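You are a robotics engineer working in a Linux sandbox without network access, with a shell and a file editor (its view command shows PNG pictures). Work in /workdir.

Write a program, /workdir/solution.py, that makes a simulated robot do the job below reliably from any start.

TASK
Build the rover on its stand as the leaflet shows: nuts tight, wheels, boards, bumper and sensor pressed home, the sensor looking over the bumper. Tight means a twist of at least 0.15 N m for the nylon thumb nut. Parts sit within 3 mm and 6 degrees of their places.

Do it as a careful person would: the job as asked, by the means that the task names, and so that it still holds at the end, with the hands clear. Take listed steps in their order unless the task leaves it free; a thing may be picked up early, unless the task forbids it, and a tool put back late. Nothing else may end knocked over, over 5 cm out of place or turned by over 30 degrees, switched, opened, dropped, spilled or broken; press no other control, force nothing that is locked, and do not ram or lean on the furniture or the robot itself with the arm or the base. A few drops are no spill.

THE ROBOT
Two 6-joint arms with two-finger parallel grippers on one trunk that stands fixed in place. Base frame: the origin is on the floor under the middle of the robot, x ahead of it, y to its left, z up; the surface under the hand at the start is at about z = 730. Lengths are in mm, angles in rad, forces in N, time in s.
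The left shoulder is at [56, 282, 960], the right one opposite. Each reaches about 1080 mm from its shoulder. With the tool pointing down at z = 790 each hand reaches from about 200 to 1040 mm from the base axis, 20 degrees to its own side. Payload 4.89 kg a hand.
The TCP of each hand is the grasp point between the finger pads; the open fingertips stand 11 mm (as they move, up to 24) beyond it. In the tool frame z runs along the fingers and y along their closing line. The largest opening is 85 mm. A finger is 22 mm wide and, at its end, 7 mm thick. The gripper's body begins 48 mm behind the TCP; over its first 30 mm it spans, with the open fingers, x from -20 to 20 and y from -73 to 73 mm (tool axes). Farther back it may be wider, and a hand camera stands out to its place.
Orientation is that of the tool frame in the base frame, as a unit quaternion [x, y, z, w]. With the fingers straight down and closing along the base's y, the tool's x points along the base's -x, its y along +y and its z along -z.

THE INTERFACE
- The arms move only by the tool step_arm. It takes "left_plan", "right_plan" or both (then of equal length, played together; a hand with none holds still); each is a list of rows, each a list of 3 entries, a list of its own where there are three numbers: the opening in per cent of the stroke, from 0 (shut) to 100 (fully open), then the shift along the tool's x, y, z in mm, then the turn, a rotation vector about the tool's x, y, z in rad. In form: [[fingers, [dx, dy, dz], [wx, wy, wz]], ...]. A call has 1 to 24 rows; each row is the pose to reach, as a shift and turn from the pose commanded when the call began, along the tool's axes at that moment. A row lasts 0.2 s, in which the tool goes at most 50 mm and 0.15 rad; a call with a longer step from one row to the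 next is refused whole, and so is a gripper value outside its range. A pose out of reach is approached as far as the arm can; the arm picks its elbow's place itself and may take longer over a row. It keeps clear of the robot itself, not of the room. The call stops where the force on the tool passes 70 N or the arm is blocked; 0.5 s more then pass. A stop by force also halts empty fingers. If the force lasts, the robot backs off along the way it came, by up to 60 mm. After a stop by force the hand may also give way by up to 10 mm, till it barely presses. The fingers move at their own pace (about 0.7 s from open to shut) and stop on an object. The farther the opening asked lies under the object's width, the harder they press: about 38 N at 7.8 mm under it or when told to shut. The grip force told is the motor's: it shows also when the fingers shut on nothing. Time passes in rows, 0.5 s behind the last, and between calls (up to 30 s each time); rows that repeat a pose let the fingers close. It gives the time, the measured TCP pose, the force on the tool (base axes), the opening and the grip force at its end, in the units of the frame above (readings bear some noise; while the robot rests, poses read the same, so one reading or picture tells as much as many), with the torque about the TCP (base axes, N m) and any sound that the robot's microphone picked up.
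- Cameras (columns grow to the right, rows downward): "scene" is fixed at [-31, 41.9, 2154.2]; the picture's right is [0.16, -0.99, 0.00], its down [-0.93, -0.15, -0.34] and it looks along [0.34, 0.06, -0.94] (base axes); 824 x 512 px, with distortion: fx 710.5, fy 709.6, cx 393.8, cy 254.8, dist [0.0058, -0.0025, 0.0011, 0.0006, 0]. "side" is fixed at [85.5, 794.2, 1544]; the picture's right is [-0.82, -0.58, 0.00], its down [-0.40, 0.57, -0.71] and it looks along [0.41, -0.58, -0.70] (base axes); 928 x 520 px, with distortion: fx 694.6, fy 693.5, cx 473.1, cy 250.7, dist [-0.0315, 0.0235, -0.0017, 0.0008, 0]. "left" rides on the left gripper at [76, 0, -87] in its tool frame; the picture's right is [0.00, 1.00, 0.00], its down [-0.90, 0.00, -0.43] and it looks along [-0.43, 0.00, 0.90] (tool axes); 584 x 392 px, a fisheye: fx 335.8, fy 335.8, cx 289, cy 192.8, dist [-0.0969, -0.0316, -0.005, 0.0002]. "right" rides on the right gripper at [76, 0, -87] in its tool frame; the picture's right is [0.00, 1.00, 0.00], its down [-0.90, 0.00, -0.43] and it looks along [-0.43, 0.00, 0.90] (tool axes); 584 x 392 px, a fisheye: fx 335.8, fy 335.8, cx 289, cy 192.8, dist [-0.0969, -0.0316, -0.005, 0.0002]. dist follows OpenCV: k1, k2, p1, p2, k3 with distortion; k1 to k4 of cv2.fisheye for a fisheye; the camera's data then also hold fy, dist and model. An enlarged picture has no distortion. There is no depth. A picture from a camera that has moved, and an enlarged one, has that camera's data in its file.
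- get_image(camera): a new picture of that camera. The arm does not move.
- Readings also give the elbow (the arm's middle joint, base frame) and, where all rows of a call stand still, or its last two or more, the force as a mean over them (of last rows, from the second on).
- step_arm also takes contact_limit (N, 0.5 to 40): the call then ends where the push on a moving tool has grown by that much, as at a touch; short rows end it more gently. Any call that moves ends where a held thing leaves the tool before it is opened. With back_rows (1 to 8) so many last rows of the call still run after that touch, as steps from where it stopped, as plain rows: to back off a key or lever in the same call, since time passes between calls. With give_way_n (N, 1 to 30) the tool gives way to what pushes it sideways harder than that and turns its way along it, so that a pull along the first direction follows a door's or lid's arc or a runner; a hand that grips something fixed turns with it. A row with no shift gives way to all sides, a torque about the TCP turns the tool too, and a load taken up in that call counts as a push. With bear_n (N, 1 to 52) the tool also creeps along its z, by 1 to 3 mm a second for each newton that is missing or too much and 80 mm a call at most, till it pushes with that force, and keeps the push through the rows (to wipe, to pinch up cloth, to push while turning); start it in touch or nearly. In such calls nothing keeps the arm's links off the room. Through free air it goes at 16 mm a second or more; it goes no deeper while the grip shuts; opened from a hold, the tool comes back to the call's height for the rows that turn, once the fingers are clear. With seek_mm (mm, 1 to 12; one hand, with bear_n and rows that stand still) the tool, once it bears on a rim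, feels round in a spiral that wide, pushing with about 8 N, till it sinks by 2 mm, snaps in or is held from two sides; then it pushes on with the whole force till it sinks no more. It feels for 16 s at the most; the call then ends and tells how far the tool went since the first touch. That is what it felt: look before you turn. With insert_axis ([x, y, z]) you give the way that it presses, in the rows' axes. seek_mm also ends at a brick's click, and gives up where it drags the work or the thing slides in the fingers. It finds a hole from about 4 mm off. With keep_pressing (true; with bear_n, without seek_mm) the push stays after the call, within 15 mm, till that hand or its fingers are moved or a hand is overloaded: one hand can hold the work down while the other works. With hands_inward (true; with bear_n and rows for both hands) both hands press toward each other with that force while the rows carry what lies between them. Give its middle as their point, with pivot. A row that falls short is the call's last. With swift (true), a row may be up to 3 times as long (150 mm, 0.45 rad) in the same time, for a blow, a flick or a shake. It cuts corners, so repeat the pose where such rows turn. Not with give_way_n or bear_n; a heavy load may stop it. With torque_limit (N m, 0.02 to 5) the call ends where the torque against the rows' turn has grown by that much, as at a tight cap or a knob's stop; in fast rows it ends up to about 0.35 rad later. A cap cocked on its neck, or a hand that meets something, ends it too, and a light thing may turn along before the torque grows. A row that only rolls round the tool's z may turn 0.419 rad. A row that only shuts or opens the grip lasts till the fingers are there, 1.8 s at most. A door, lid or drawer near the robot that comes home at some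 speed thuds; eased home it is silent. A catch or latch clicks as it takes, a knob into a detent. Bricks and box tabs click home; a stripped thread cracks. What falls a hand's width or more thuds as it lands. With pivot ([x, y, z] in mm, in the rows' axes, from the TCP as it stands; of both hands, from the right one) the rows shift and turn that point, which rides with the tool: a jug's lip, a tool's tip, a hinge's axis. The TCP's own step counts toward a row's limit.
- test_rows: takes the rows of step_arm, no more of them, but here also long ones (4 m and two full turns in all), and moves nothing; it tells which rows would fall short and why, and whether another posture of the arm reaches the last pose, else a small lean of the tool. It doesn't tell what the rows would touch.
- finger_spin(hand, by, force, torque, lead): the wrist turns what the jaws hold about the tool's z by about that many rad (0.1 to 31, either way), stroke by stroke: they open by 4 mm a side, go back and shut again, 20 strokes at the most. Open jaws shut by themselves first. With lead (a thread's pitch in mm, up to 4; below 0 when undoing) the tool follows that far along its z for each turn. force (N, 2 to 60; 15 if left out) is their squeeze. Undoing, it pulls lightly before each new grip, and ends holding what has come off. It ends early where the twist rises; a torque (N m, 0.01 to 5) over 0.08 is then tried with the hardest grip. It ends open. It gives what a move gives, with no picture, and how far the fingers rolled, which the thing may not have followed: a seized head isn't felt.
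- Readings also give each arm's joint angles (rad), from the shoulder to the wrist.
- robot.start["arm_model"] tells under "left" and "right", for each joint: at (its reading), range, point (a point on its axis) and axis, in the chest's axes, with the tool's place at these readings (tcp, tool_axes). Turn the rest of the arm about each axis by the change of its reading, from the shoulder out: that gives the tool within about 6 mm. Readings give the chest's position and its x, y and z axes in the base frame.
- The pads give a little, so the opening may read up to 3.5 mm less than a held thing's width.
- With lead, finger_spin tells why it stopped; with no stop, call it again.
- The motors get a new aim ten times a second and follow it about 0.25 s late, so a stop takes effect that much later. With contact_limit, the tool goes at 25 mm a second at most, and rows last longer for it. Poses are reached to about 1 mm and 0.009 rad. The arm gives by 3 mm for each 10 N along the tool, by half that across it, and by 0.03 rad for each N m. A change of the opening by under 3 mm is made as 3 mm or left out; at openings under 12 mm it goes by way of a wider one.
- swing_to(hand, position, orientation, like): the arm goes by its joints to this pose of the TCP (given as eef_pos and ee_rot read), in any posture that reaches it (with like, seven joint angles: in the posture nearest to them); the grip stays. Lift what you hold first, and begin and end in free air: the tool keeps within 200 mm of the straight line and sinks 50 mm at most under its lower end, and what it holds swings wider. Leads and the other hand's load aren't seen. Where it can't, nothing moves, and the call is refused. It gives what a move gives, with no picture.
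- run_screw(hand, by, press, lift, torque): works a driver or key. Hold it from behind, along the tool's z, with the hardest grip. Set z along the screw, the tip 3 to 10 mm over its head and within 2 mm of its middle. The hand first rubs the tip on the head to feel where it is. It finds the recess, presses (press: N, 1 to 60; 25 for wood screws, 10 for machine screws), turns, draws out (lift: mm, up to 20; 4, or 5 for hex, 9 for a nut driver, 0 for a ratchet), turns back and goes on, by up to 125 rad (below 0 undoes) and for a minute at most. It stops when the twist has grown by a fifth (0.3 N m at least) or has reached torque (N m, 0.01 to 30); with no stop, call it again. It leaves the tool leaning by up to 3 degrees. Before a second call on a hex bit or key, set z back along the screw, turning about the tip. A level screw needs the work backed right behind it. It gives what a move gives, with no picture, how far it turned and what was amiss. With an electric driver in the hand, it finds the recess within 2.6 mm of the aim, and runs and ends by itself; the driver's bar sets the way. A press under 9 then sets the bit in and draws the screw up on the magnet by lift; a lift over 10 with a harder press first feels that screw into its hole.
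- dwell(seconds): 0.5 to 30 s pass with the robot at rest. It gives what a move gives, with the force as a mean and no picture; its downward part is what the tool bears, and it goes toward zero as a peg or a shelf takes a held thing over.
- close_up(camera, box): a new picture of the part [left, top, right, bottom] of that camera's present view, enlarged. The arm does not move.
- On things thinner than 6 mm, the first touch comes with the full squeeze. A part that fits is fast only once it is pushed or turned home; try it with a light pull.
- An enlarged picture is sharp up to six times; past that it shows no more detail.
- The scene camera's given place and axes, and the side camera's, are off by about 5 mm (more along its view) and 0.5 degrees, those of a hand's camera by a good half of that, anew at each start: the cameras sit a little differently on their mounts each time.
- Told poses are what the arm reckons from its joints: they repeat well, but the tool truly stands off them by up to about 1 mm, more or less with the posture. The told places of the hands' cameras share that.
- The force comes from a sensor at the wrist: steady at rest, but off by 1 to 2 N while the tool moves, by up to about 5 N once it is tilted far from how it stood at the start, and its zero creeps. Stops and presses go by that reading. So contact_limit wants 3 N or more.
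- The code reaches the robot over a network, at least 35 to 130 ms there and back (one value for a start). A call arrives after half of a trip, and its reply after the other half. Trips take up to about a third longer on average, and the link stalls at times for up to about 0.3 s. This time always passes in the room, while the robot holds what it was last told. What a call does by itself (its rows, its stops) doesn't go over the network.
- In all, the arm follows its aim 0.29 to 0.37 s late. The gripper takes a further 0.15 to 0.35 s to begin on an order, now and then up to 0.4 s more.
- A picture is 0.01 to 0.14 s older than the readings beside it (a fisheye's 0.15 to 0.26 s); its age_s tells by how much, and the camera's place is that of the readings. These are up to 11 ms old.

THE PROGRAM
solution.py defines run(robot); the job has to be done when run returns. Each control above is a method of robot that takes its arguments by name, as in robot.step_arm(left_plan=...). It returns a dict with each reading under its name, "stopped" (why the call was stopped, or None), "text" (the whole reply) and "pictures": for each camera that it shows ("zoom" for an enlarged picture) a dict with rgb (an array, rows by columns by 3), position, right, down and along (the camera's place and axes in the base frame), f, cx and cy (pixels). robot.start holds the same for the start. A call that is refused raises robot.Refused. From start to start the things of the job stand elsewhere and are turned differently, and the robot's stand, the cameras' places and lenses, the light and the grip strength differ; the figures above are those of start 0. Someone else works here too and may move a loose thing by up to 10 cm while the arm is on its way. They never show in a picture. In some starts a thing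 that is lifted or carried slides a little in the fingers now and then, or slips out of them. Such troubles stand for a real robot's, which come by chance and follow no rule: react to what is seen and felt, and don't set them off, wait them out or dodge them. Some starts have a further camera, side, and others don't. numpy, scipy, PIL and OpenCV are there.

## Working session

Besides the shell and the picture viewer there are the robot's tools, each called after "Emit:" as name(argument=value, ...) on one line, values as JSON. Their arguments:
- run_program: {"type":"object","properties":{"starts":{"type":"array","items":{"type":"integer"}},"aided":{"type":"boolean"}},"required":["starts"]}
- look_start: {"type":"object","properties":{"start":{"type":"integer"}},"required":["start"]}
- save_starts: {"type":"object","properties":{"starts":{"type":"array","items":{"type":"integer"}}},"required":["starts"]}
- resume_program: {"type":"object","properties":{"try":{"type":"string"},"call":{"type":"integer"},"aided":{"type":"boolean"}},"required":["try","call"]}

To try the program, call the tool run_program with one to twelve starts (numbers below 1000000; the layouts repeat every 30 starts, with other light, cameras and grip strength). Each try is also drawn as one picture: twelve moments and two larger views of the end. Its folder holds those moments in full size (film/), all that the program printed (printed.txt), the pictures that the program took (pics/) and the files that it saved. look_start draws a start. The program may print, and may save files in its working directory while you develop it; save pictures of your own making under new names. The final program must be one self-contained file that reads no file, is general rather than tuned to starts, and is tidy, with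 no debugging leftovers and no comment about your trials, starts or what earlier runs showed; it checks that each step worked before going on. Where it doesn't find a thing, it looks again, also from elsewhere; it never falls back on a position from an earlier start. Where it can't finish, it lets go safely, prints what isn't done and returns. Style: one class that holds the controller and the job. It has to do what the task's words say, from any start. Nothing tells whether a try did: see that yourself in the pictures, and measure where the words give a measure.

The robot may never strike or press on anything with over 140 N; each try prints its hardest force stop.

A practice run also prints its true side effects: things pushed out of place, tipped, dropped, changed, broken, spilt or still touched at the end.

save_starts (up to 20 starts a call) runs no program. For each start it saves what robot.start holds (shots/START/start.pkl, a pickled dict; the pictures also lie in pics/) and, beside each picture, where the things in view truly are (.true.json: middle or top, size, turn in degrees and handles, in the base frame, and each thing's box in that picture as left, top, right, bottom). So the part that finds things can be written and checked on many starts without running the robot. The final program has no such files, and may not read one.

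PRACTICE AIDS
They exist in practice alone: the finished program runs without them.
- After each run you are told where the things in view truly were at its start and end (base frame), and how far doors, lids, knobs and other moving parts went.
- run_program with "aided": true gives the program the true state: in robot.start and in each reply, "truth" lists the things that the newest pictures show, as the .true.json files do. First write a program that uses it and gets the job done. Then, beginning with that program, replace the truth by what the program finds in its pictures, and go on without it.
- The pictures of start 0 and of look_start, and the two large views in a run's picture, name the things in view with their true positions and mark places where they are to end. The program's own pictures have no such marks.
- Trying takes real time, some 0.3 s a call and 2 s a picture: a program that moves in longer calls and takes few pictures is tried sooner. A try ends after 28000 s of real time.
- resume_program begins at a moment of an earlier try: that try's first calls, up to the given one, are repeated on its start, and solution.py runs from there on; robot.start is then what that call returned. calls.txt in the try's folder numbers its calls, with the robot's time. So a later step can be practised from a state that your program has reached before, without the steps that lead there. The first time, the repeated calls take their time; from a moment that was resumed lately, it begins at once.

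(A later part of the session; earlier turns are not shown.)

```bash
cd /workdir; cat src/a_geom.py src/b_parts.py
```

```text
import functools
import itertools
import math
from types import SimpleNamespace as Record

import cv2
import numpy as np
from scipy.optimize import least_squares
from scipy.spatial import ConvexHull, cKDTree
from scipy.spatial.transform import Rotation

# ---------------------------------------------------------------- frames

EX, EY, EZ = np.eye(3)


def unit(v):
    return np.asarray(v, float) / np.linalg.norm(v)


def turn(axis, degrees):
    """Rotation matrix about an axis."""
    return Rotation.from_rotvec(unit(axis) * np.radians(degrees)).as_matrix()


def frame(origin=(0, 0, 0), axes=None):
    pose = np.eye(4)
    pose[:3, 3] = origin
    if axes is not None:
        pose[:3, :3] = axes
    return pose


def inverse(pose):
    return frame(-pose[:3, :3].T @ pose[:3, 3], pose[:3, :3].T)


def place(pose, points):
    """Points of a frame, given in its parent."""
    return np.asarray(points, float) @ pose[:3, :3].T + pose[:3, 3]


def shifted(pose, by):
    return frame(pose[:3, 3] + by, pose[:3, :3])


def nudged(pose, step):
    """The pose shifted by step[:3] and turned about its origin by step[3:]."""
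    return frame(pose[:3, 3] + step[:3], Rotation.from_rotvec(step[3:]).as_matrix() @ pose[:3, :3])


def step_between(start, end):
    """The step for which nudged(start, step) is end."""
    spin = Rotation.from_matrix(end[:3, :3] @ start[:3, :3].T).as_rotvec()
    return np.r_[end[:3, 3] - start[:3, 3], spin]


def apart(start, end):
    """Distance in mm and angle in degrees between two poses."""
    step = step_between(start, end)
    return np.linalg.norm(step[:3]), np.degrees(np.linalg.norm(step[3:]))


def angle(a, b):
    return np.degrees(np.arccos(np.clip(unit(a) @ unit(b), -1, 1)))


def aligning(a, b):
    """The smallest rotation that takes direction a to direction b."""
    axis = np.cross(a, b)
    if np.linalg.norm(axis) < 1e-9:
        axis = np.cross(a, np.eye(3)[np.argmin(np.abs(a))])
    return turn(axis, angle(a, b))


# ---------------------------------------------------------------- solids

def prism(colour, outline, ends, axis=2):
    """A convex outline, in the two axes that follow `axis`, drawn out along it."""
    outline = np.asarray(outline, float)
    after = np.roll(outline, -1, 0)
    if np.sum(outline[:, 0] * after[:, 1] - outline[:, 1] * after[:, 0]) < 0:
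        outline = outline[::-1]
    rings = [np.c_[np.full(len(outline), end), outline] for end in sorted(ends)]
    return colour, np.roll(rings, axis, 2)


def block(colour, x, y, z, corner=0.0, axis=2):
    """A box between these limits, its edges along `axis` rounded."""
    ends, u, v = np.sort(np.roll([x, y, z], -axis, 0))
    outline = []
    for quarter, (i, j) in enumerate([(1, 1), (0, 1), (0, 0), (1, 0)]):
        middle = np.array([u[i] + corner * (1 - 2 * i), v[j] + corner * (1 - 2 * j)])
        for a in np.radians(90 * quarter + np.linspace(0, 90, 5 if corner else 1)):
            outline.append(middle + corner * np.array([np.cos(a), np.sin(a)]))
    return prism(colour, outline, ends, axis)


def disc(colour, middle, radius, ends, axis=2):
    a = np.linspace(0, 2 * np.pi, 32, endpoint=False)
    return prism(colour, middle + radius * np.c_[np.cos(a), np.sin(a)], ends, axis)


def solid(prisms, spacing=1.5):
    """A body of prisms, with their faces as planes and with points along their edges."""
    normals, offsets, first, edges = [], [], [], []
    for index, (_, (low, high)) in enumerate(prisms):
        n, base, up = len(low), len(normals), unit(high[0] - low[0])
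        sides = [unit(np.cross(low[(i + 1) % n] - low[i], up)) for i in range(n)]
        first.append(base)
        normals += sides + [-up, up]
        offsets += [s @ p for s, p in zip(sides, low)] + [-up @ low[0], up @ high[0]]
        thick = (high[0] - low[0]) @ up > 0.3
        for i in range(n):
            j = (i + 1) % n
            edges.append((high[i], high[j], base + i, base + n + 1, index))
            if thick:
                edges.append((low[i], low[j], base + i, base + n, index))
                edges.append((low[j], high[j], base + i, base + j, index))
    starts, stops, face_a, face_b, owner = (np.array(column) for column in zip(*edges))
    body = Record(prisms=prisms, normals=np.array(normals), offsets=np.array(offsets), first=np.array(first),
                  colours=np.array([colour for colour, _ in prisms]), starts=starts, stops=stops,
                  corners=np.vstack([rings.reshape(-1, 3) for _, rings in prisms]))
    lengths = np.linalg.norm(stops - starts, axis=1)
    counts = np.maximum(1, np.round(lengths / spacing)).astype(int)
    edge = np.repeat(np.arange(len(edges)), counts)
    share = np.concatenate([(np.arange(n) + 0.5) / n for n in counts])
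    points = starts[edge] + share[:, None] * (stops - starts)[edge]

    # Edges buried in a neighbour, or flush with one of the same colour, don't show.
    a, b = 0.2 * body.normals[face_a[edge]], 0.2 * body.normals[face_b[edge]]
    sharp = np.sum(a * b, 1) < 0.035
    beyond, past_a, past_b = (plane_gaps(body, points + side) < 0 for side in (a + b, a - b, b - a))
    alike = body.colours[owner[edge], None] == body.colours
    buried = beyond.any(1) & (past_a.any(1) & past_b.any(1) | ~sharp)
    flush = sharp & ~beyond.any(1) & ((past_a | past_b) & alike).any(1)
    keep = ~buried & ~flush
    body.edge, body.share, body.points, body.sharp = edge[keep], share[keep], points[keep], sharp[keep]
    body.face_a, body.face_b, body.owner = face_a[body.edge], face_b[body.edge], owner[body.edge]
    body.tangents = ((stops - starts) / lengths[:, None])[body.edge]
    body.stretch = (lengths / counts)[body.edge]
    body.low, body.high = body.corners.min(0), body.corners.max(0)
    body.hull = body.corners[ConvexHull(body.corners).vertices]
    body.middle = (body.low + body.high) / 2
    body.radius = np.linalg.norm(body.corners - body.middle, axis=1).max()
    return body


def plane_gaps(body, points):
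    """How far each point lies outside each prism (negative inside)."""
    return np.maximum.reduceat(points @ body.normals.T - body.offsets, body.first, axis=1)


def cast(body, eye, points):
    """Where rays from the eye through the points meet the body (1 is at the point), and which prism."""
    slope = ((points - eye) @ body.normals.T).astype(np.float32)
    slope[slope == 0] = 1e-9
    reach = (body.offsets - body.normals @ eye).astype(np.float32) / slope
    enter = np.maximum.reduceat(np.where(slope < 0, reach, -np.inf), body.first, axis=1)
    leave = np.minimum.reduceat(np.where(slope > 0, reach, np.inf), body.first, axis=1)
    enter[(enter > leave) | (enter < 0)] = np.inf
    return enter.min(1), enter.argmin(1)


def surface(prisms, spacing):
    """Points all over the faces of the prisms."""
    def shares(length):
        return np.linspace(0, 1, int(np.ceil(length / spacing)) + 1)[:, None, None]

    points = []
    for _, (low, high) in prisms:
        rim = np.vstack([p + shares(np.linalg.norm(q - p))[:-1, 0] * (q - p) for p, q in zip(low, np.roll(low, -1, 0))])
        up, inward = high[0] - low[0], low.mean(0) - rim
        cap = rim + shares(np.linalg.norm(inward, axis=1).max()) * inward
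        points += [rim + shares(np.linalg.norm(up)) * up, cap, cap + up]
    points = np.vstack([p.reshape(-1, 3) for p in points])
    return points[np.unique(np.round(points / (0.7 * spacing)), axis=0, return_index=True)[1]]
# ---------------------------------------------------------------- the kit, in mm

def span(half, middle=0.0):
    return middle - half, middle + half


def wall(colour, axis, length, inner, thick, height):
    """A wall along x or y, bevelled inside at the top; `thick` is signed and points outward."""
    outline = np.array([(inner, 0), (inner + thick, 0), (inner + thick, height),
                        (inner + np.sign(thick), height), (inner, height - 1.1)])
    return prism(colour, outline[:, ::-1] if axis else outline, length, axis)


def pocket(colour, x, half_x, half_y, thick, height):
    return ([wall(colour, 0, span(half_x + thick, x), s * half_y, s * thick, height) for s in (1, -1)]
            + [wall(colour, 1, span(half_y + thick), x + s * half_x, s * thick, height) for s in (1, -1)])


def ring(colour, inner, outer, ends):
    a = np.linspace(0, 2 * np.pi, 21)
    rays = np.c_[np.cos(a), np.sin(a)]
    return [prism(colour, [inner * p, outer * p, outer * q, inner * q], ends) for p, q in zip(rays, rays[1:])]


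def arrow(base, tip, y, half):
    return prism("white", [(base, y - half), (base, y + half), (tip, y)], (0, 0.1))


def board(colour, half_x, half_y, pins, parts):
    """A circuit board on two plugs, and the ways to hold it by its edges."""
    plugs = [block("black", span(2.55, s * (half_x - 5.5)), span(1.27 * n + 0.2), (0, 8.2))
             for s, n in zip((-1, 1), pins)]
    holds = [(1, span(half_x - 2), span(half_y), (8.2, 9.9)), (0, span(half_x), span(half_y - 2), (8.2, 9.9))]
    return [block(colour, span(half_x), span(half_y), (8.2, 9.9), 1.7)] + parts + plugs, holds


def chassis_prisms():
    """The chassis on its stand; the origin is on top of the plate, x points to the front."""
    prisms = [block("slate", span(90), span(59), (-2.9, 0), 5.4), block("slate", (90, 106), span(30), (-2.9, 0)),
              block("wood", (-99, 115), span(45), (-STAND_HEIGHT, -2.9), 3.5), arrow(46, 60.3, 0, 8.3)]
    prisms += pocket("slate", 0, 36.6, 19.6, 2.2, 6.2) + pocket("slate", 97, 5.2, 15.2, 1.9, 9)
    for s, far in ((1, 110.3), (-1, -94.3)):
        prisms += [disc("slate", (72 * s, 0), 7.9, (0, 23.8)), disc("steel", (72 * s, 0), 3, (23.8, STUD_TOP)),
                   block("wood", span(20), span(3.6, 63.3 * s), (-2.9, 3), 1.5),
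                   block("wood", span(3.6, far), span(20), (-2.9, 3), 1.5)]
        for t in (1, -1):
            across = (33.1 * t, 57.9 * t)
            prisms += [wall("grey", 0, (8.1 * s, 77.9 * s), 35.6 * t, -2.5 * t, 10),
                       wall("grey", 0, (8.1 * s, 57 * s), 55.4 * t, 2.5 * t, 10),
                       wall("grey", 1, across, 10.6 * s, -2.5 * s, 10), wall("grey", 1, across, 75.4 * s, 2.5 * s, 10)]
    return prisms


def deck_prisms():
    sockets = [(-61.5, 31, 2, 2), (-32.5, 31, 2, 4), (-4, 25.5, 8, 2),
               (-56.5, -30, 2, 6), (-33.5, -30, 2, 3), (-4, -25.5, 5, 2)]
    return ([block("orange", span(86), span(55), (-2.5, 0))] + pocket("orange", 40, 6.2, 11.7, 2.5, 13)
            + [block("black", span(1.27 * nx + 2.12, x), span(1.27 * ny + 2.12, y), (0, 8.2))
               for x, y, nx, ny in sockets]
            + [arrow(62, 80.2, 32 * s, 10.2) for s in (1, -1)]
            + [disc("any", (72 * s, 0), 3.3, (0, 0.1)) for s in (1, -1)])


def kind(name, prisms, holds=(), ups="+z", count=1, alike=1):
    """One kind of part.

    holds: (closing axis, x, y, z limits) of boxes whose two faces the pads may take.
    ups: which of its axes can point up when it rests.  alike: how many turns about z leave it the same.
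    """
    axes = {"x": EX, "y": EY, "z": EZ}
    rests = [aligning(axes[up[1]] * float(up[0] + "1"), EZ) for up in ups.split()]
    turns = [frame(axes=turn(EZ, 360 * k / alike)) for k in range(alike)]
    return Record(name=name, body=solid(prisms), holds=holds, rests=rests, count=count, turns=turns,
                  round=alike > 2, aspects={}, grasps=None)


TABLE, MAT_THICKNESS, STAND_HEIGHT, STUD_TOP = 730.0, 11.0, 32.5, 35.5
MAT_LOW, MAT_HIGH = np.array([-127.5, -398.5]), np.array([193.5, 398.5])
MAT = solid([block("mat", *zip(MAT_LOW, MAT_HIGH), (-STAND_HEIGHT - MAT_THICKNESS, -STAND_HEIGHT))], 50)
LEAFLET = solid([prism("white", [(-43.5, -137), (221, -292), (221, -330), (-43.5, -330)], span(213), 1)], 50)
CHASSIS = kind("chassis", chassis_prisms())
DECK = kind("deck", deck_prisms(), [(1, (-12, 4), span(30.2), (0, 8.2)), (0, (31.3, 48.7), span(14.2), (0, 13))])
BATTERY = kind("battery",
               [block("blue", span(36), span(19), (1.6, 19.7)), block("blue", span(34.7), span(17.7), (0, 1.6)),
                block("white", span(22), span(15), (19.7, 19.8))],
               [(1, span(36), span(19), (1.6, 19.7)), (0, span(36), span(19), (1.6, 19.7))], "+z -z +y -y", alike=2)
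MOTOR = kind("motor",
             [block("teal", (-5, 32), span(11), (0, 19), 2.7), block("steel", (-26, -5), span(10), (0.9, 18.1), 6.2, 0),
              block("black", (-32, -26), span(11), (0, 19), 2.7), disc("white", (21, 0), 4.2, (19, 22.6)),
              disc("white", (21, 0), 2.7, (22.6, 32.7))] + [disc("steel", (1, y), 1.6, (19, 19.1)) for y in span(7.5)],
             [(0, span(32), span(8.5), (0, 19)), (1, (-5, 29), span(11), (0, 19)), (2, (-5, 16), span(11), (0, 19))],
             "+z +y -y", count=4)
WHEEL = kind("wheel",
             [disc("yellow", (0, 0), 21, (16.6, 16.7)), disc("yellow", (0, 0), 20.6, (-0.1, 0.3)),
              disc("black", (0, 0), 27.8, (2.3, 16.6)), disc("black", (0, 0), 26.1, (0, 2.3)),
              disc("hole", (0, 0), 3.1, (-0.2, 0.3))] + ring("black", 21.1, 26.2, (16.6, 19.7)),
             [(1, span(3), span(27.4), (2.3, 17.1))], "+z -z +x", count=4, alike=24)
NUT = kind("nut",
           [disc("white", (0, 0), 11.3, (4, 14)), disc("white", (0, 0), 6.5, (0, 4)),
            disc("hole", (0, 0), 3.3, (14, 14.1)), disc("hole", (0, 0), 3.6, (-0.1, 0.3))],
           [(1, span(3), span(11.2), (4, 14))], "+z -z +x", count=2, alike=24)
CONTROLLER = kind("controller", *board("purple", 31, 16, (5, 8), [
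    block("beige", (-5, 13), (-5, 11), (9.9, 13), 1), block("beige", (-29.6, -20.4), (-1.6, 7.6), (9.9, 13.1), 1.5),
    block("black", (19.5, 24.6), (-1.5, 7.6), (9.9, 11.1))]), "+z -z")
RECEIVER = kind("receiver", *board("green", 20, 12, (4, 2), [block("beige", (-5, 13), span(8), (9.9, 18), 1)]), "+z -z")
DRIVER = kind("motor driver", *board("red", 17, 15, (3, 6), [block("black", (-7, 11), span(9), (9.9, 21.8))]), "+z -z")
SERVO = kind("servo",
             [block("moss", span(11.5), span(6), (0, 24)), disc("moss", (0, 0), 5.8, (24, 27.6)),
              disc("steel", (0, 0), 2.4, (27.6, 34.7)), block("white", span(10), (5.7, 6.1), (13.9, 23))],
             [(1, span(11.5), span(6), (0, 24)), (0, span(11.5), span(6), (0, 24))], "+z +y -y +x -x")
SENSOR = kind("sensor",
              [block("navy", (-10, 4), span(23), (8, 30), 2.3), disc("grey", (0, 0), 11, (0, 8))]
              + [disc("steel", (y, 19), 8, (4, 10.5), 0) for y in span(13)],
              [(1, (-7.7, 1.7), span(23), (8, 30)), (0, (-10, 10.5), span(15), (13, 25))], "+z +x -x -z")
BUMPER = kind("bumper",
              [block("yellow", span(5.1), span(47.8), (9.3, 21.3), 4.3), block("black", span(5), span(15), (0, 9.3))],
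              [(0, span(5.1), span(40), (9.3, 21.3)), (2, span(5.1), span(43), (9.3, 21.3))], "+z +x -z", alike=2)
LOOSE = [DECK, BATTERY, WHEEL, BUMPER, MOTOR, CONTROLLER, DRIVER, SENSOR, RECEIVER, SERVO, NUT]
```

```bash
cd /workdir; cat src/c_edges.py src/d_find.py
```

```text
# ---------------------------------------------------------------- fitting solids to pictures

def project(view, points):
    local = place(inverse(view.pose), points)
    return local[..., :2] / np.maximum(local[..., 2:], 1e-3) * view.f + view.centre


def in_view(view, points, margin=4):
    pixels = project(view, points)
    return np.all((pixels > margin) & (pixels < np.array(view.rgb.shape[1::-1]) - 1 - margin), -1)


def hidden(view, points, others):
    """Which points the other bodies, given with their poses, hide from the camera."""
    eye, lost = view.pose[:3, 3], np.zeros(len(points), bool)
    rays = points - eye
    for body, pose in others:
        towards = place(pose, body.middle) - eye
        along = np.clip(rays @ towards / np.sum(rays * rays, 1), 0, 1)
        near = ~lost & (np.linalg.norm(rays * along[:, None] - towards, axis=1) < body.radius)
        if near.any():
            back = inverse(pose)
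            lost[near] = cast(body, place(back, eye), place(back, points[near]))[0] < 0.995
    return lost


def facing_edges(body, eye, index):
    """Which of these edge points show from a place in the body's own frame."""
    facing = body.normals @ eye > body.offsets
    a, b = facing[body.face_a[index]], facing[body.face_b[index]]
    index = index[(a != b) | (a & body.sharp[index])]
    if len(index):
        points = body.points[index]
        index = index[(1 - cast(body, eye, points)[0]) * np.linalg.norm(points - eye, axis=1) < 0.5]
    return index


def seen_edges(body, pose, view, others=()):
    """Indices of the body's edge points that the picture should show."""
    framed = np.flatnonzero(in_view(view, place(pose, body.points)))
    index = facing_edges(body, place(inverse(pose), view.pose[:3, 3]), framed)
    return index[~hidden(view, place(pose, body.points[index]), list(others) + view.own)]


def sample(image, pixels):
    pixels = pixels.astype(np.float32)
    return cv2.remap(image, pixels[..., 0], pixels[..., 1], cv2.INTER_LINEAR, borderMode=cv2.BORDER_REPLICATE)


def match_edges(view, points, tangents, reach):
    """Seek an edge of the picture across each edge point, about `reach` mm to either side.

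    Gives the direction of search in space, how far along it the edge lies (mm), and its clearness (0 to 1).
    """
    eye = view.pose[:3, 3]
    across = np.cross(tangents, points - eye)
    across /= np.linalg.norm(across, axis=1, keepdims=True) + 1e-9
    pixels = project(view, points)
    along = project(view, points + 0.1 * tangents) - pixels
    along /= np.linalg.norm(along, axis=1, keepdims=True) + 1e-9
    normal = along[:, ::-1] * [-1, 1]
    per_mm = np.sum((project(view, points + 0.1 * across) - pixels) * normal, 1) / 0.1
    scale = np.median(np.abs(per_mm))
    stride = max(1.0, reach * scale / 10)
    count = int(np.ceil(2.5 * reach * scale / stride)) + 3
    steps = np.arange(-count, count + 1) * stride
    line = pixels[:, None] + normal[:, None] * steps[:, None]
    strips = [sample(view.smooth, line + k * stride * along[:, None]) for k in (-3, -1, 1, 3)]
    profile = np.mean(strips, 0)
    change = profile[:, 2:] - profile[:, :-2]
    level = cv2.blur(profile, (9, 1))[:, 1:-1] + 20
    bright = np.sum(change * level, 2, keepdims=True) / np.sum(level * level, 2, keepdims=True)
    tint = np.linalg.norm(change - bright * level, axis=2) / level.mean(2)
    strength = np.hypot(bright[..., 0], 1.5 * tint)
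    middle = strength[:, 1:-1]
    peaks = np.where((middle >= strength[:, 2:]) & (middle > strength[:, :-2]), middle, 0)
    clear = peaks ** 2 / (peaks ** 2 + 0.07 ** 2)
    near = np.exp(-0.5 * (steps[2:-2] / (reach * np.abs(per_mm[:, None]) + 1)) ** 2)
    best = np.argmax(clear * peaks ** 0.3 * near, 1)
    rows = np.arange(len(points))
    before, at, after = (strength[rows, best + k] for k in range(3))
    between = np.clip(0.5 * (before - after) / np.minimum(before - 2 * at + after, -1e-6), -0.5, 0.5)
    found = steps[best + 2] + between * stride

    # An edge of the picture belongs to the nearest edge of the solid that runs its way.
    spot = pixels + normal * found[:, None]
    rivals = cKDTree(pixels).query(spot, k=list(range(1, min(5, len(points)) + 1)))[1]
    away = np.abs(np.sum((spot[:, None] - pixels[rivals]) * normal[rivals], 2))
    parallel = np.abs(np.sum(along[rivals] * along[:, None], 2)) > 0.95
    taken = np.any(parallel & (away < np.abs(found[:, None]) - 1.0), 1)
    return across, found / per_mm, clear[rows, best] * ~taken


EDGE_NOISE = 1.0
FREE = (1e3,) * 6
LEVEL = (1e3, 1e3, 1e3, 1e-5, 1e-5, 1e3)
RESTING = (1e3, 1e3, 1e-3, 1e-5, 1e-5, 1e3)
IN_FINGERS = (3, 1, 3, 0.01, 0.2, 0.01)


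def edge_rows(body, pose, view, index, reach):
    """Least-squares rows that move a body onto its edges in one picture: points, directions, gaps, weights."""
    points = place(pose, body.points[index])
    across, gap, clear = match_edges(view, points, body.tangents[index] @ pose[:3, :3].T, reach)
    return points, across, gap, clear * body.stretch[index] / (1 + (gap / (0.8 * reach)) ** 2)


def fit(body, pose, views, reaches, others=(), spread=FREE, prior=None, axes=np.eye(3)):
    """Refine a body's pose on its edges. Along and about each of the axes it stays within about `spread` of `prior`."""
    pivot = frame(body.middle)
    prior = (pose if prior is None else prior) @ pivot
    basis = np.kron(np.eye(2), axes)
    stiffness = basis @ np.diag((EDGE_NOISE / np.asarray(spread, float)) ** 2) @ basis.T
    for reach in reaches:
        middle = pose @ pivot
        normal, right = stiffness + np.diag([0.3, 0.3, 0.3, 30, 30, 30]), stiffness @ step_between(middle, prior)
        for view in views:
            index = seen_edges(body, pose, view, others)
            if len(index) > 5:
                points, across, gap, weight = edge_rows(body, pose, view, index, reach)
                rows = np.c_[across, np.cross(points - middle[:3, 3], across)]
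                normal += rows.T @ (rows * weight[:, None])
                right += rows.T @ (weight * gap)
        pose = nudged(middle, np.linalg.solve(normal, right)) @ inverse(pivot)
    return pose


def boldness(body, eye, index):
    """The length that edge points show, less where the same paint lies on both sides."""
    points = body.points[index]
    across = np.cross(body.tangents[index], points - eye) / np.linalg.norm(points - eye, axis=1, keepdims=True)
    length = np.linalg.norm(across, axis=1)
    aside = 0.6 * across / (length[:, None] + 1e-9)
    reach, owner = cast(body, eye, np.vstack([points + aside, points - aside]))
    one, other = np.where(np.isfinite(reach), body.colours[owner], "").reshape(2, -1)
    return body.stretch[index] * length * np.where(one == other, 0.25, 1.0)


def edge_share(body, pose, views, others=(), within=0.6):
    """The share of a body's visible edges that the pictures bear out."""
    good = total = 0.0
    for view in views:
        index = seen_edges(body, pose, view, others)
        if len(index) > 5:
            _, gap, clear = match_edges(view, place(pose, body.points[index]),
                                        body.tangents[index] @ pose[:3, :3].T, 1.5 * within)
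            weight = boldness(body, place(inverse(pose), view.pose[:3, 3]), index)
            good += np.sum(weight * np.clip(1.6 * clear - 0.4, 0, 1) * np.exp(-0.5 * (gap / within) ** 2))
            total += weight.sum()
    return good / (total + 1e-6)


def hand_eye(tools, sightings, weights, height=None):
    """The camera's error in the tool frame, and the one level pose, that best explain these sightings of a body."""
    def unpack(x):
        return nudged(np.eye(4), x[:6]), frame(x[6:9], turn(EZ, x[9]))

    def misfit(x):
        eye, pose = unpack(x)
        steps = [weight * step_between(pose, tool @ eye @ inverse(tool) @ seen)
                 for tool, seen, weight in zip(tools, sightings, weights)]
        return np.r_[(steps / np.repeat([0.3, 0.002], 3)).ravel(), x[:6] / np.repeat([4, 0.01], 3),
                     0 if height is None else 50 * (x[8] - height)]

    first = sightings[np.argmax(weights)]
    start = np.r_[np.zeros(6), first[:3, 3], np.degrees(np.arctan2(first[1, 0], first[0, 0]))]
    return unpack(least_squares(misfit, start, loss="soft_l1", x_scale="jac").x)
# ---------------------------------------------------------------- finding parts in pictures

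# Each paint's colour in light that shows the mat as listed, and how much glare it may take on.
PAINTS = {"mat": (66, 104, 82, 0), "grey": (120, 121, 122, 20), "white": (185, 183, 178, 20),
          "steel": (140, 138, 136, 90), "slate": (48, 49, 53, 30), "black": (24, 24, 25, 45), "hole": (50, 52, 44, 45),
          "beige": (146, 137, 122, 60), "wood": (140, 108, 74, 30), "orange": (175, 85, 36, 45),
          "yellow": (172, 145, 30, 60), "red": (135, 20, 25, 60), "purple": (62, 36, 80, 60),
          "blue": (42, 100, 178, 70), "navy": (27, 52, 132, 70), "teal": (30, 112, 115, 60),
          "green": (22, 85, 46, 60), "moss": (22, 52, 40, 70)}
PAINT_INDEX = {name: i for i, name in enumerate(list(PAINTS) + ["any"])}
SHADES, BRIGHTEST = 40, 300.0


def paint_table():
    """For every colour that a pixel can have, how well it goes with each paint (0 to 1)."""
    def features(rgb):
        logs = np.log(rgb + 5)
        return np.stack([logs[..., 0] - logs[..., 1], logs[..., 2] - logs[..., 1], logs.mean(-1)], -1)

    levels = ((np.arange(SHADES) + 0.5) / SHADES) ** 2 * BRIGHTEST
    colours = np.stack(np.meshgrid(levels, levels, levels, indexing="ij"), -1).reshape(-1, 3)
    pixels = features(colours).astype(np.float32)
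    hue = 0.04 + 1.5 / (colours.mean(1, keepdims=True) + 5)
    spread = np.c_[hue, hue, np.full_like(hue, 0.2)].astype(np.float32)
    odds = np.zeros((len(colours), len(PAINT_INDEX)), np.float32)
    for i, (*rgb, gloss) in enumerate(PAINTS.values()):
        glares = np.linspace(0, 1, 7) ** 2 * gloss
        for light, glare in itertools.product((0.3, 0.45, 0.65, 0.9, 1.2, 1.5), glares):
            miss = np.sum(((pixels - features(light * np.array(rgb) + glare).astype(np.float32)) / spread) ** 2, 1)
            odds[:, i] += (1 + miss / 5) ** -4
    odds[:, -1] = best = odds.max(1)
    return odds / (odds + 0.15 * best[:, None] + 1e-3)


def shade_of(view):
    """The picture as indices into the paint table."""
    steps = np.minimum(np.sqrt(view.smooth * view.gain / BRIGHTEST) * SHADES, SHADES - 1).astype(np.int32)
    return (steps[..., 0] * SHADES + steps[..., 1]) * SHADES + steps[..., 2]


def mat_pixels(view):
    red, green, blue = np.moveaxis(view.smooth + 3, 2, 0)
    return (green > 1.25 * red) & (green > 1.1 * blue)


def ray(view, pixels):
    directions = np.concatenate([(pixels - view.centre) / view.f, np.ones_like(pixels[..., :1])], -1)
    return directions @ view.pose[:3, :3].T


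def on_level(view, pixels, z):
    """Where the pixels' rays reach this height."""
    directions = ray(view, np.asarray(pixels, float))
    reach = (z - view.pose[2, 3]) / np.minimum(directions[..., 2], -0.05)
    return view.pose[:3, 3] + directions * reach[..., None]


def reduced(view, centre, half, grain):
    """A square of the picture, `half` mm to each side of a point, at about `grain` mm a pixel."""
    middle = project(view, centre)
    shrink = view.f / place(inverse(view.pose), centre)[2] * grain
    size = int(2 * half / grain)
    corner = middle - shrink * size / 2
    source = cv2.GaussianBlur(view.smooth, (0, 0), 0.45 * shrink) if shrink > 1.5 else view.smooth
    smooth = cv2.warpAffine(source, np.array([[shrink, 0, corner[0]], [0, shrink, corner[1]]]), (size, size),
                            flags=cv2.INTER_LINEAR | cv2.WARP_INVERSE_MAP, borderMode=cv2.BORDER_REPLICATE)
    return Record(pose=view.pose, f=view.f / shrink, centre=(view.centre - corner) / shrink, smooth=smooth,
                  gain=view.gain)


def slopes(view):
    """The picture's structure tensor (xx, xy, yy), from relative changes of brightness and tint."""
    logs = np.log(view.smooth + 20)
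    logs = 1.5 * logs - 0.9 * logs.mean(2, keepdims=True)
    dx, dy = cv2.Sobel(logs, -1, 1, 0) / 4, cv2.Sobel(logs, -1, 0, 1) / 4
    return np.sum(dx * dx, 2), np.sum(dx * dy, 2), np.sum(dy * dy, 2)


def edge_planes(view):
    """For eight directions, how clear an edge runs that way at or next to each pixel."""
    xx, xy, yy = slopes(view)
    strength = np.hypot(xx - yy, 2 * xy)
    way = np.arctan2(2 * xy, xx - yy)
    clear = strength / (strength + 0.1 ** 2)
    planes = np.dstack([clear * np.maximum(0, -np.cos(way - k * np.pi / 4)) ** 2 for k in range(8)])
    return 0.6 * cv2.dilate(planes, np.ones((3, 3))) + 0.4 * cv2.dilate(planes, np.ones((5, 5)))


def aspect(part, direction):
    """Sample points on the edges and faces that a kind of part shows toward a direction of its own frame."""
    key = tuple(np.round(4 * direction).astype(int))
    if key not in part.aspects:
        body, toward = part.body, unit(key)
        eye = body.middle + 400 * toward
        index = facing_edges(body, eye, np.arange(len(body.points)))
        length = np.cumsum(boldness(body, eye, index))
        index = index[np.searchsorted(length, (np.arange(80) + 0.5) / 80 * length[-1])]
        grid = np.linspace(-body.radius, body.radius, 40)
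        aims = body.middle + np.array(list(itertools.product(grid, grid, [0]))) @ aligning(EZ, toward).T
        reach, owner = cast(body, eye, aims)
        hit = np.flatnonzero(np.isfinite(reach))
        hit = hit[np.linspace(0, len(hit) - 1, 80).astype(int)]
        faces, colours = eye + (aims[hit] - eye) * reach[hit, None], body.colours[owner[hit]]
        keyed = colours == body.colours[0]
        part.aspects[key] = (body.points[index], body.tangents[index], faces,
                             np.array([PAINT_INDEX[c] for c in colours]), faces[keyed if keyed.any() else ...].mean(0))
    return part.aspects[key]


def search(part, view, spot, attitudes, keep=4):
    """The likeliest poses of a part whose main colour shows around a spot on the ground."""
    grain = max(0.7, part.body.radius / 42)
    small = reduced(view, spot, 1.7 * part.body.radius + 20, grain)
    planes, shades = edge_planes(small), shade_of(small)
    eye = view.pose[:3, 3]
    toward = unit(eye - spot)
    edges, tangents, faces, paints, anchors = map(np.array, zip(*[aspect(part, toward @ axes) for axes in attitudes]))
    hull = part.body.hull @ attitudes[:, 2].T
    anchors = np.einsum("hij,hj->hi", attitudes, anchors)
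    origins = spot + toward * ((anchors[:, 2] - hull.min(0)) / toward[2])[:, None] - anchors

    def pixels(points):
        return project(small, points @ attitudes.transpose(0, 2, 1) + origins[:, None])

    size, steps = len(shades), np.arange(-9, 10, 3)
    shifts = np.array(list(itertools.product(steps, steps)))
    at_edges = pixels(edges)
    along = pixels(edges + tangents) - at_edges
    way = np.round(np.arctan2(along[..., 1], along[..., 0]) * 8 / np.pi).astype(int) % 8
    at_edges, at_faces = (np.clip(np.round(p), 9, size - 10).astype(np.int32) @ [1, size]
                          for p in (at_edges, pixels(faces)))
    scores = np.array([planes.reshape(-1, 8)[at_edges + shift, way].mean(1)
                       * PAINT_FIT[shades.ravel()[at_faces + shift], paints].mean(1) for shift in shifts @ [1, size]])
    best, poses = scores.max(0), []
    while len(poses) < keep and best.max() > max(0.15, 0.75 * scores.max()):
        h = best.argmax()
        shift = shifts[scores[:, h].argmax()]
        anchor = origins[h] + anchors[h]
        poses.append(frame(on_level(small, project(small, anchor) + shift, anchor[2]) - anchors[h], attitudes[h]))
        likeness = np.max([np.sum(attitudes * (attitudes[h] @ same[:3, :3]), (1, 2)) for same in part.turns], 0)
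        best[likeness > 1 + 2 * np.cos(np.radians(22))] = 0
    return poses


def paint_share(part, pose, views, others=()):
    """How well the pictures' colours go with the part's faces (0 to 1)."""
    fits = []
    for view in views:
        toward = unit(place(inverse(pose), view.pose[:3, 3]) - part.body.middle)
        _, _, faces, paints, _ = aspect(part, toward)
        points = place(pose, faces)
        shown = in_view(view, points) & ~hidden(view, points, list(others) + view.own)
        columns, rows = np.round(project(view, points[shown])).astype(int).T
        fits.extend(PAINT_FIT[view.shades[rows, columns], paints[shown]])
    return np.mean(fits) if len(fits) > 10 else 0.0


def match(part, pose, views, others=()):
    """How well the pictures bear out a part at this pose (0 to 1)."""
    return edge_share(part.body, pose, views, others) * paint_share(part, pose, views, others)


def covered(view, bodies):
    """A mask of the pixels that the bodies, given with their poses, take up."""
    mask = np.zeros(view.shades.shape, np.uint8)
    for body, pose in bodies:
        for _, rings in body.prisms:
            corners = place(pose, rings.reshape(-1, 3))
            if place(inverse(view.pose), corners)[:, 2].min() > 10:
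                cv2.fillConvexPoly(mask, cv2.convexHull(np.round(project(view, corners)).astype(np.int32)), 1)
    return cv2.dilate(mask, np.ones((9, 9))) > 0


def seeds(part, view, allowed, per_mm):
    """Pixels around which a part may show: patches of its colour or, for the faint ones, of corners."""
    colour, rings = part.body.prisms[0]
    size = np.linalg.norm(rings - rings.mean((0, 1)), axis=2).max() * per_mm / 2
    fitting = PAINT_FIT[view.shades, PAINT_INDEX[colour]]

    def halved(image):
        return cv2.resize(image.astype(np.float32), None, fx=0.5, fy=0.5, interpolation=cv2.INTER_AREA)

    def gathered(image):
        return cv2.GaussianBlur(image, (0, 0), 0.55 * size)

    if part in (NUT, SERVO, RECEIVER):
        xx, xy, yy = slopes(view)
        weight = allowed * (xx + yy > 0.05 ** 2) / (np.sqrt(xx + yy) + 0.1) ** 2
        xx, xy, yy = (gathered(halved(weight * term)) for term in (xx, xy, yy))
        patch, response = None, 5 * (xx + yy - np.hypot(xx - yy, 2 * xy)) * gathered(halved(fitting))
    else:
        patch = halved(allowed & (fitting > 0.75))
        response = gathered(patch)
    found = []
    while len(found) < part.count + 3 and response.max() > 0.08:
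        peak = np.array(cv2.minMaxLoc(response)[3], float)
        cv2.circle(response, np.int32(peak), int(1.7 * size), 0, -1)
        if patch is not None:
            pixels = np.argwhere(patch > 0.5)[:, ::-1]
            for _ in range(5):
                near = np.linalg.norm(pixels - peak, axis=1) < 1.2 * size
                peak = pixels[near].mean(0) if near.any() else peak
        if all(np.linalg.norm(2 * peak - other) > size for other in found):
            found.append(2 * peak + 0.5)
    return found


def sphere(count):
    """Directions spread evenly all round."""
    z = 1 - (2 * np.arange(count) + 1) / count
    a = np.arange(count) * np.pi * (3 - np.sqrt(5))
    return np.c_[np.sqrt(1 - z * z) * np.cos(a), np.sqrt(1 - z * z) * np.sin(a), z]


def levelled(part, pose):
    """The pose turned about the part's middle into its nearest way of resting, and by how many degrees."""
    up = pose[2, :3]
    ups = [rest[2] for rest in part.rests]
    if part.round:
        ups = [EZ, -EZ, unit([up[0] + 1e-9, up[1], 0])]
    lying = pose[:3, :3] @ max(ups, key=lambda u: u @ up)
    pivot = frame(place(pose, part.body.middle))
    return pivot @ frame(axes=aligning(lying, EZ)) @ inverse(pivot) @ pose, angle(lying, EZ)


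def lowest(part, pose):
    return place(pose, part.body.hull)[:, 2].min()


def overlap(a, b):
    """Whether two things would take up the same room."""
    if np.linalg.norm(middle_of(a) - middle_of(b)) > a.part.body.radius + b.part.body.radius:
        return False
    for one, other in ((a, b), (b, a)):
        body = one.part.body
        inner = np.vstack([body.middle, (body.hull[::3] + body.middle) / 2])
        if np.mean(plane_gaps(other.part.body, place(inverse(other.pose) @ one.pose, inner)).min(1) < 0) > 0.15:
            return True
    return np.linalg.norm(middle_of(a) - middle_of(b)) < 12


def middle_of(thing):
    return place(thing.pose, thing.part.body.middle)


PAINT_FIT = paint_table()
```

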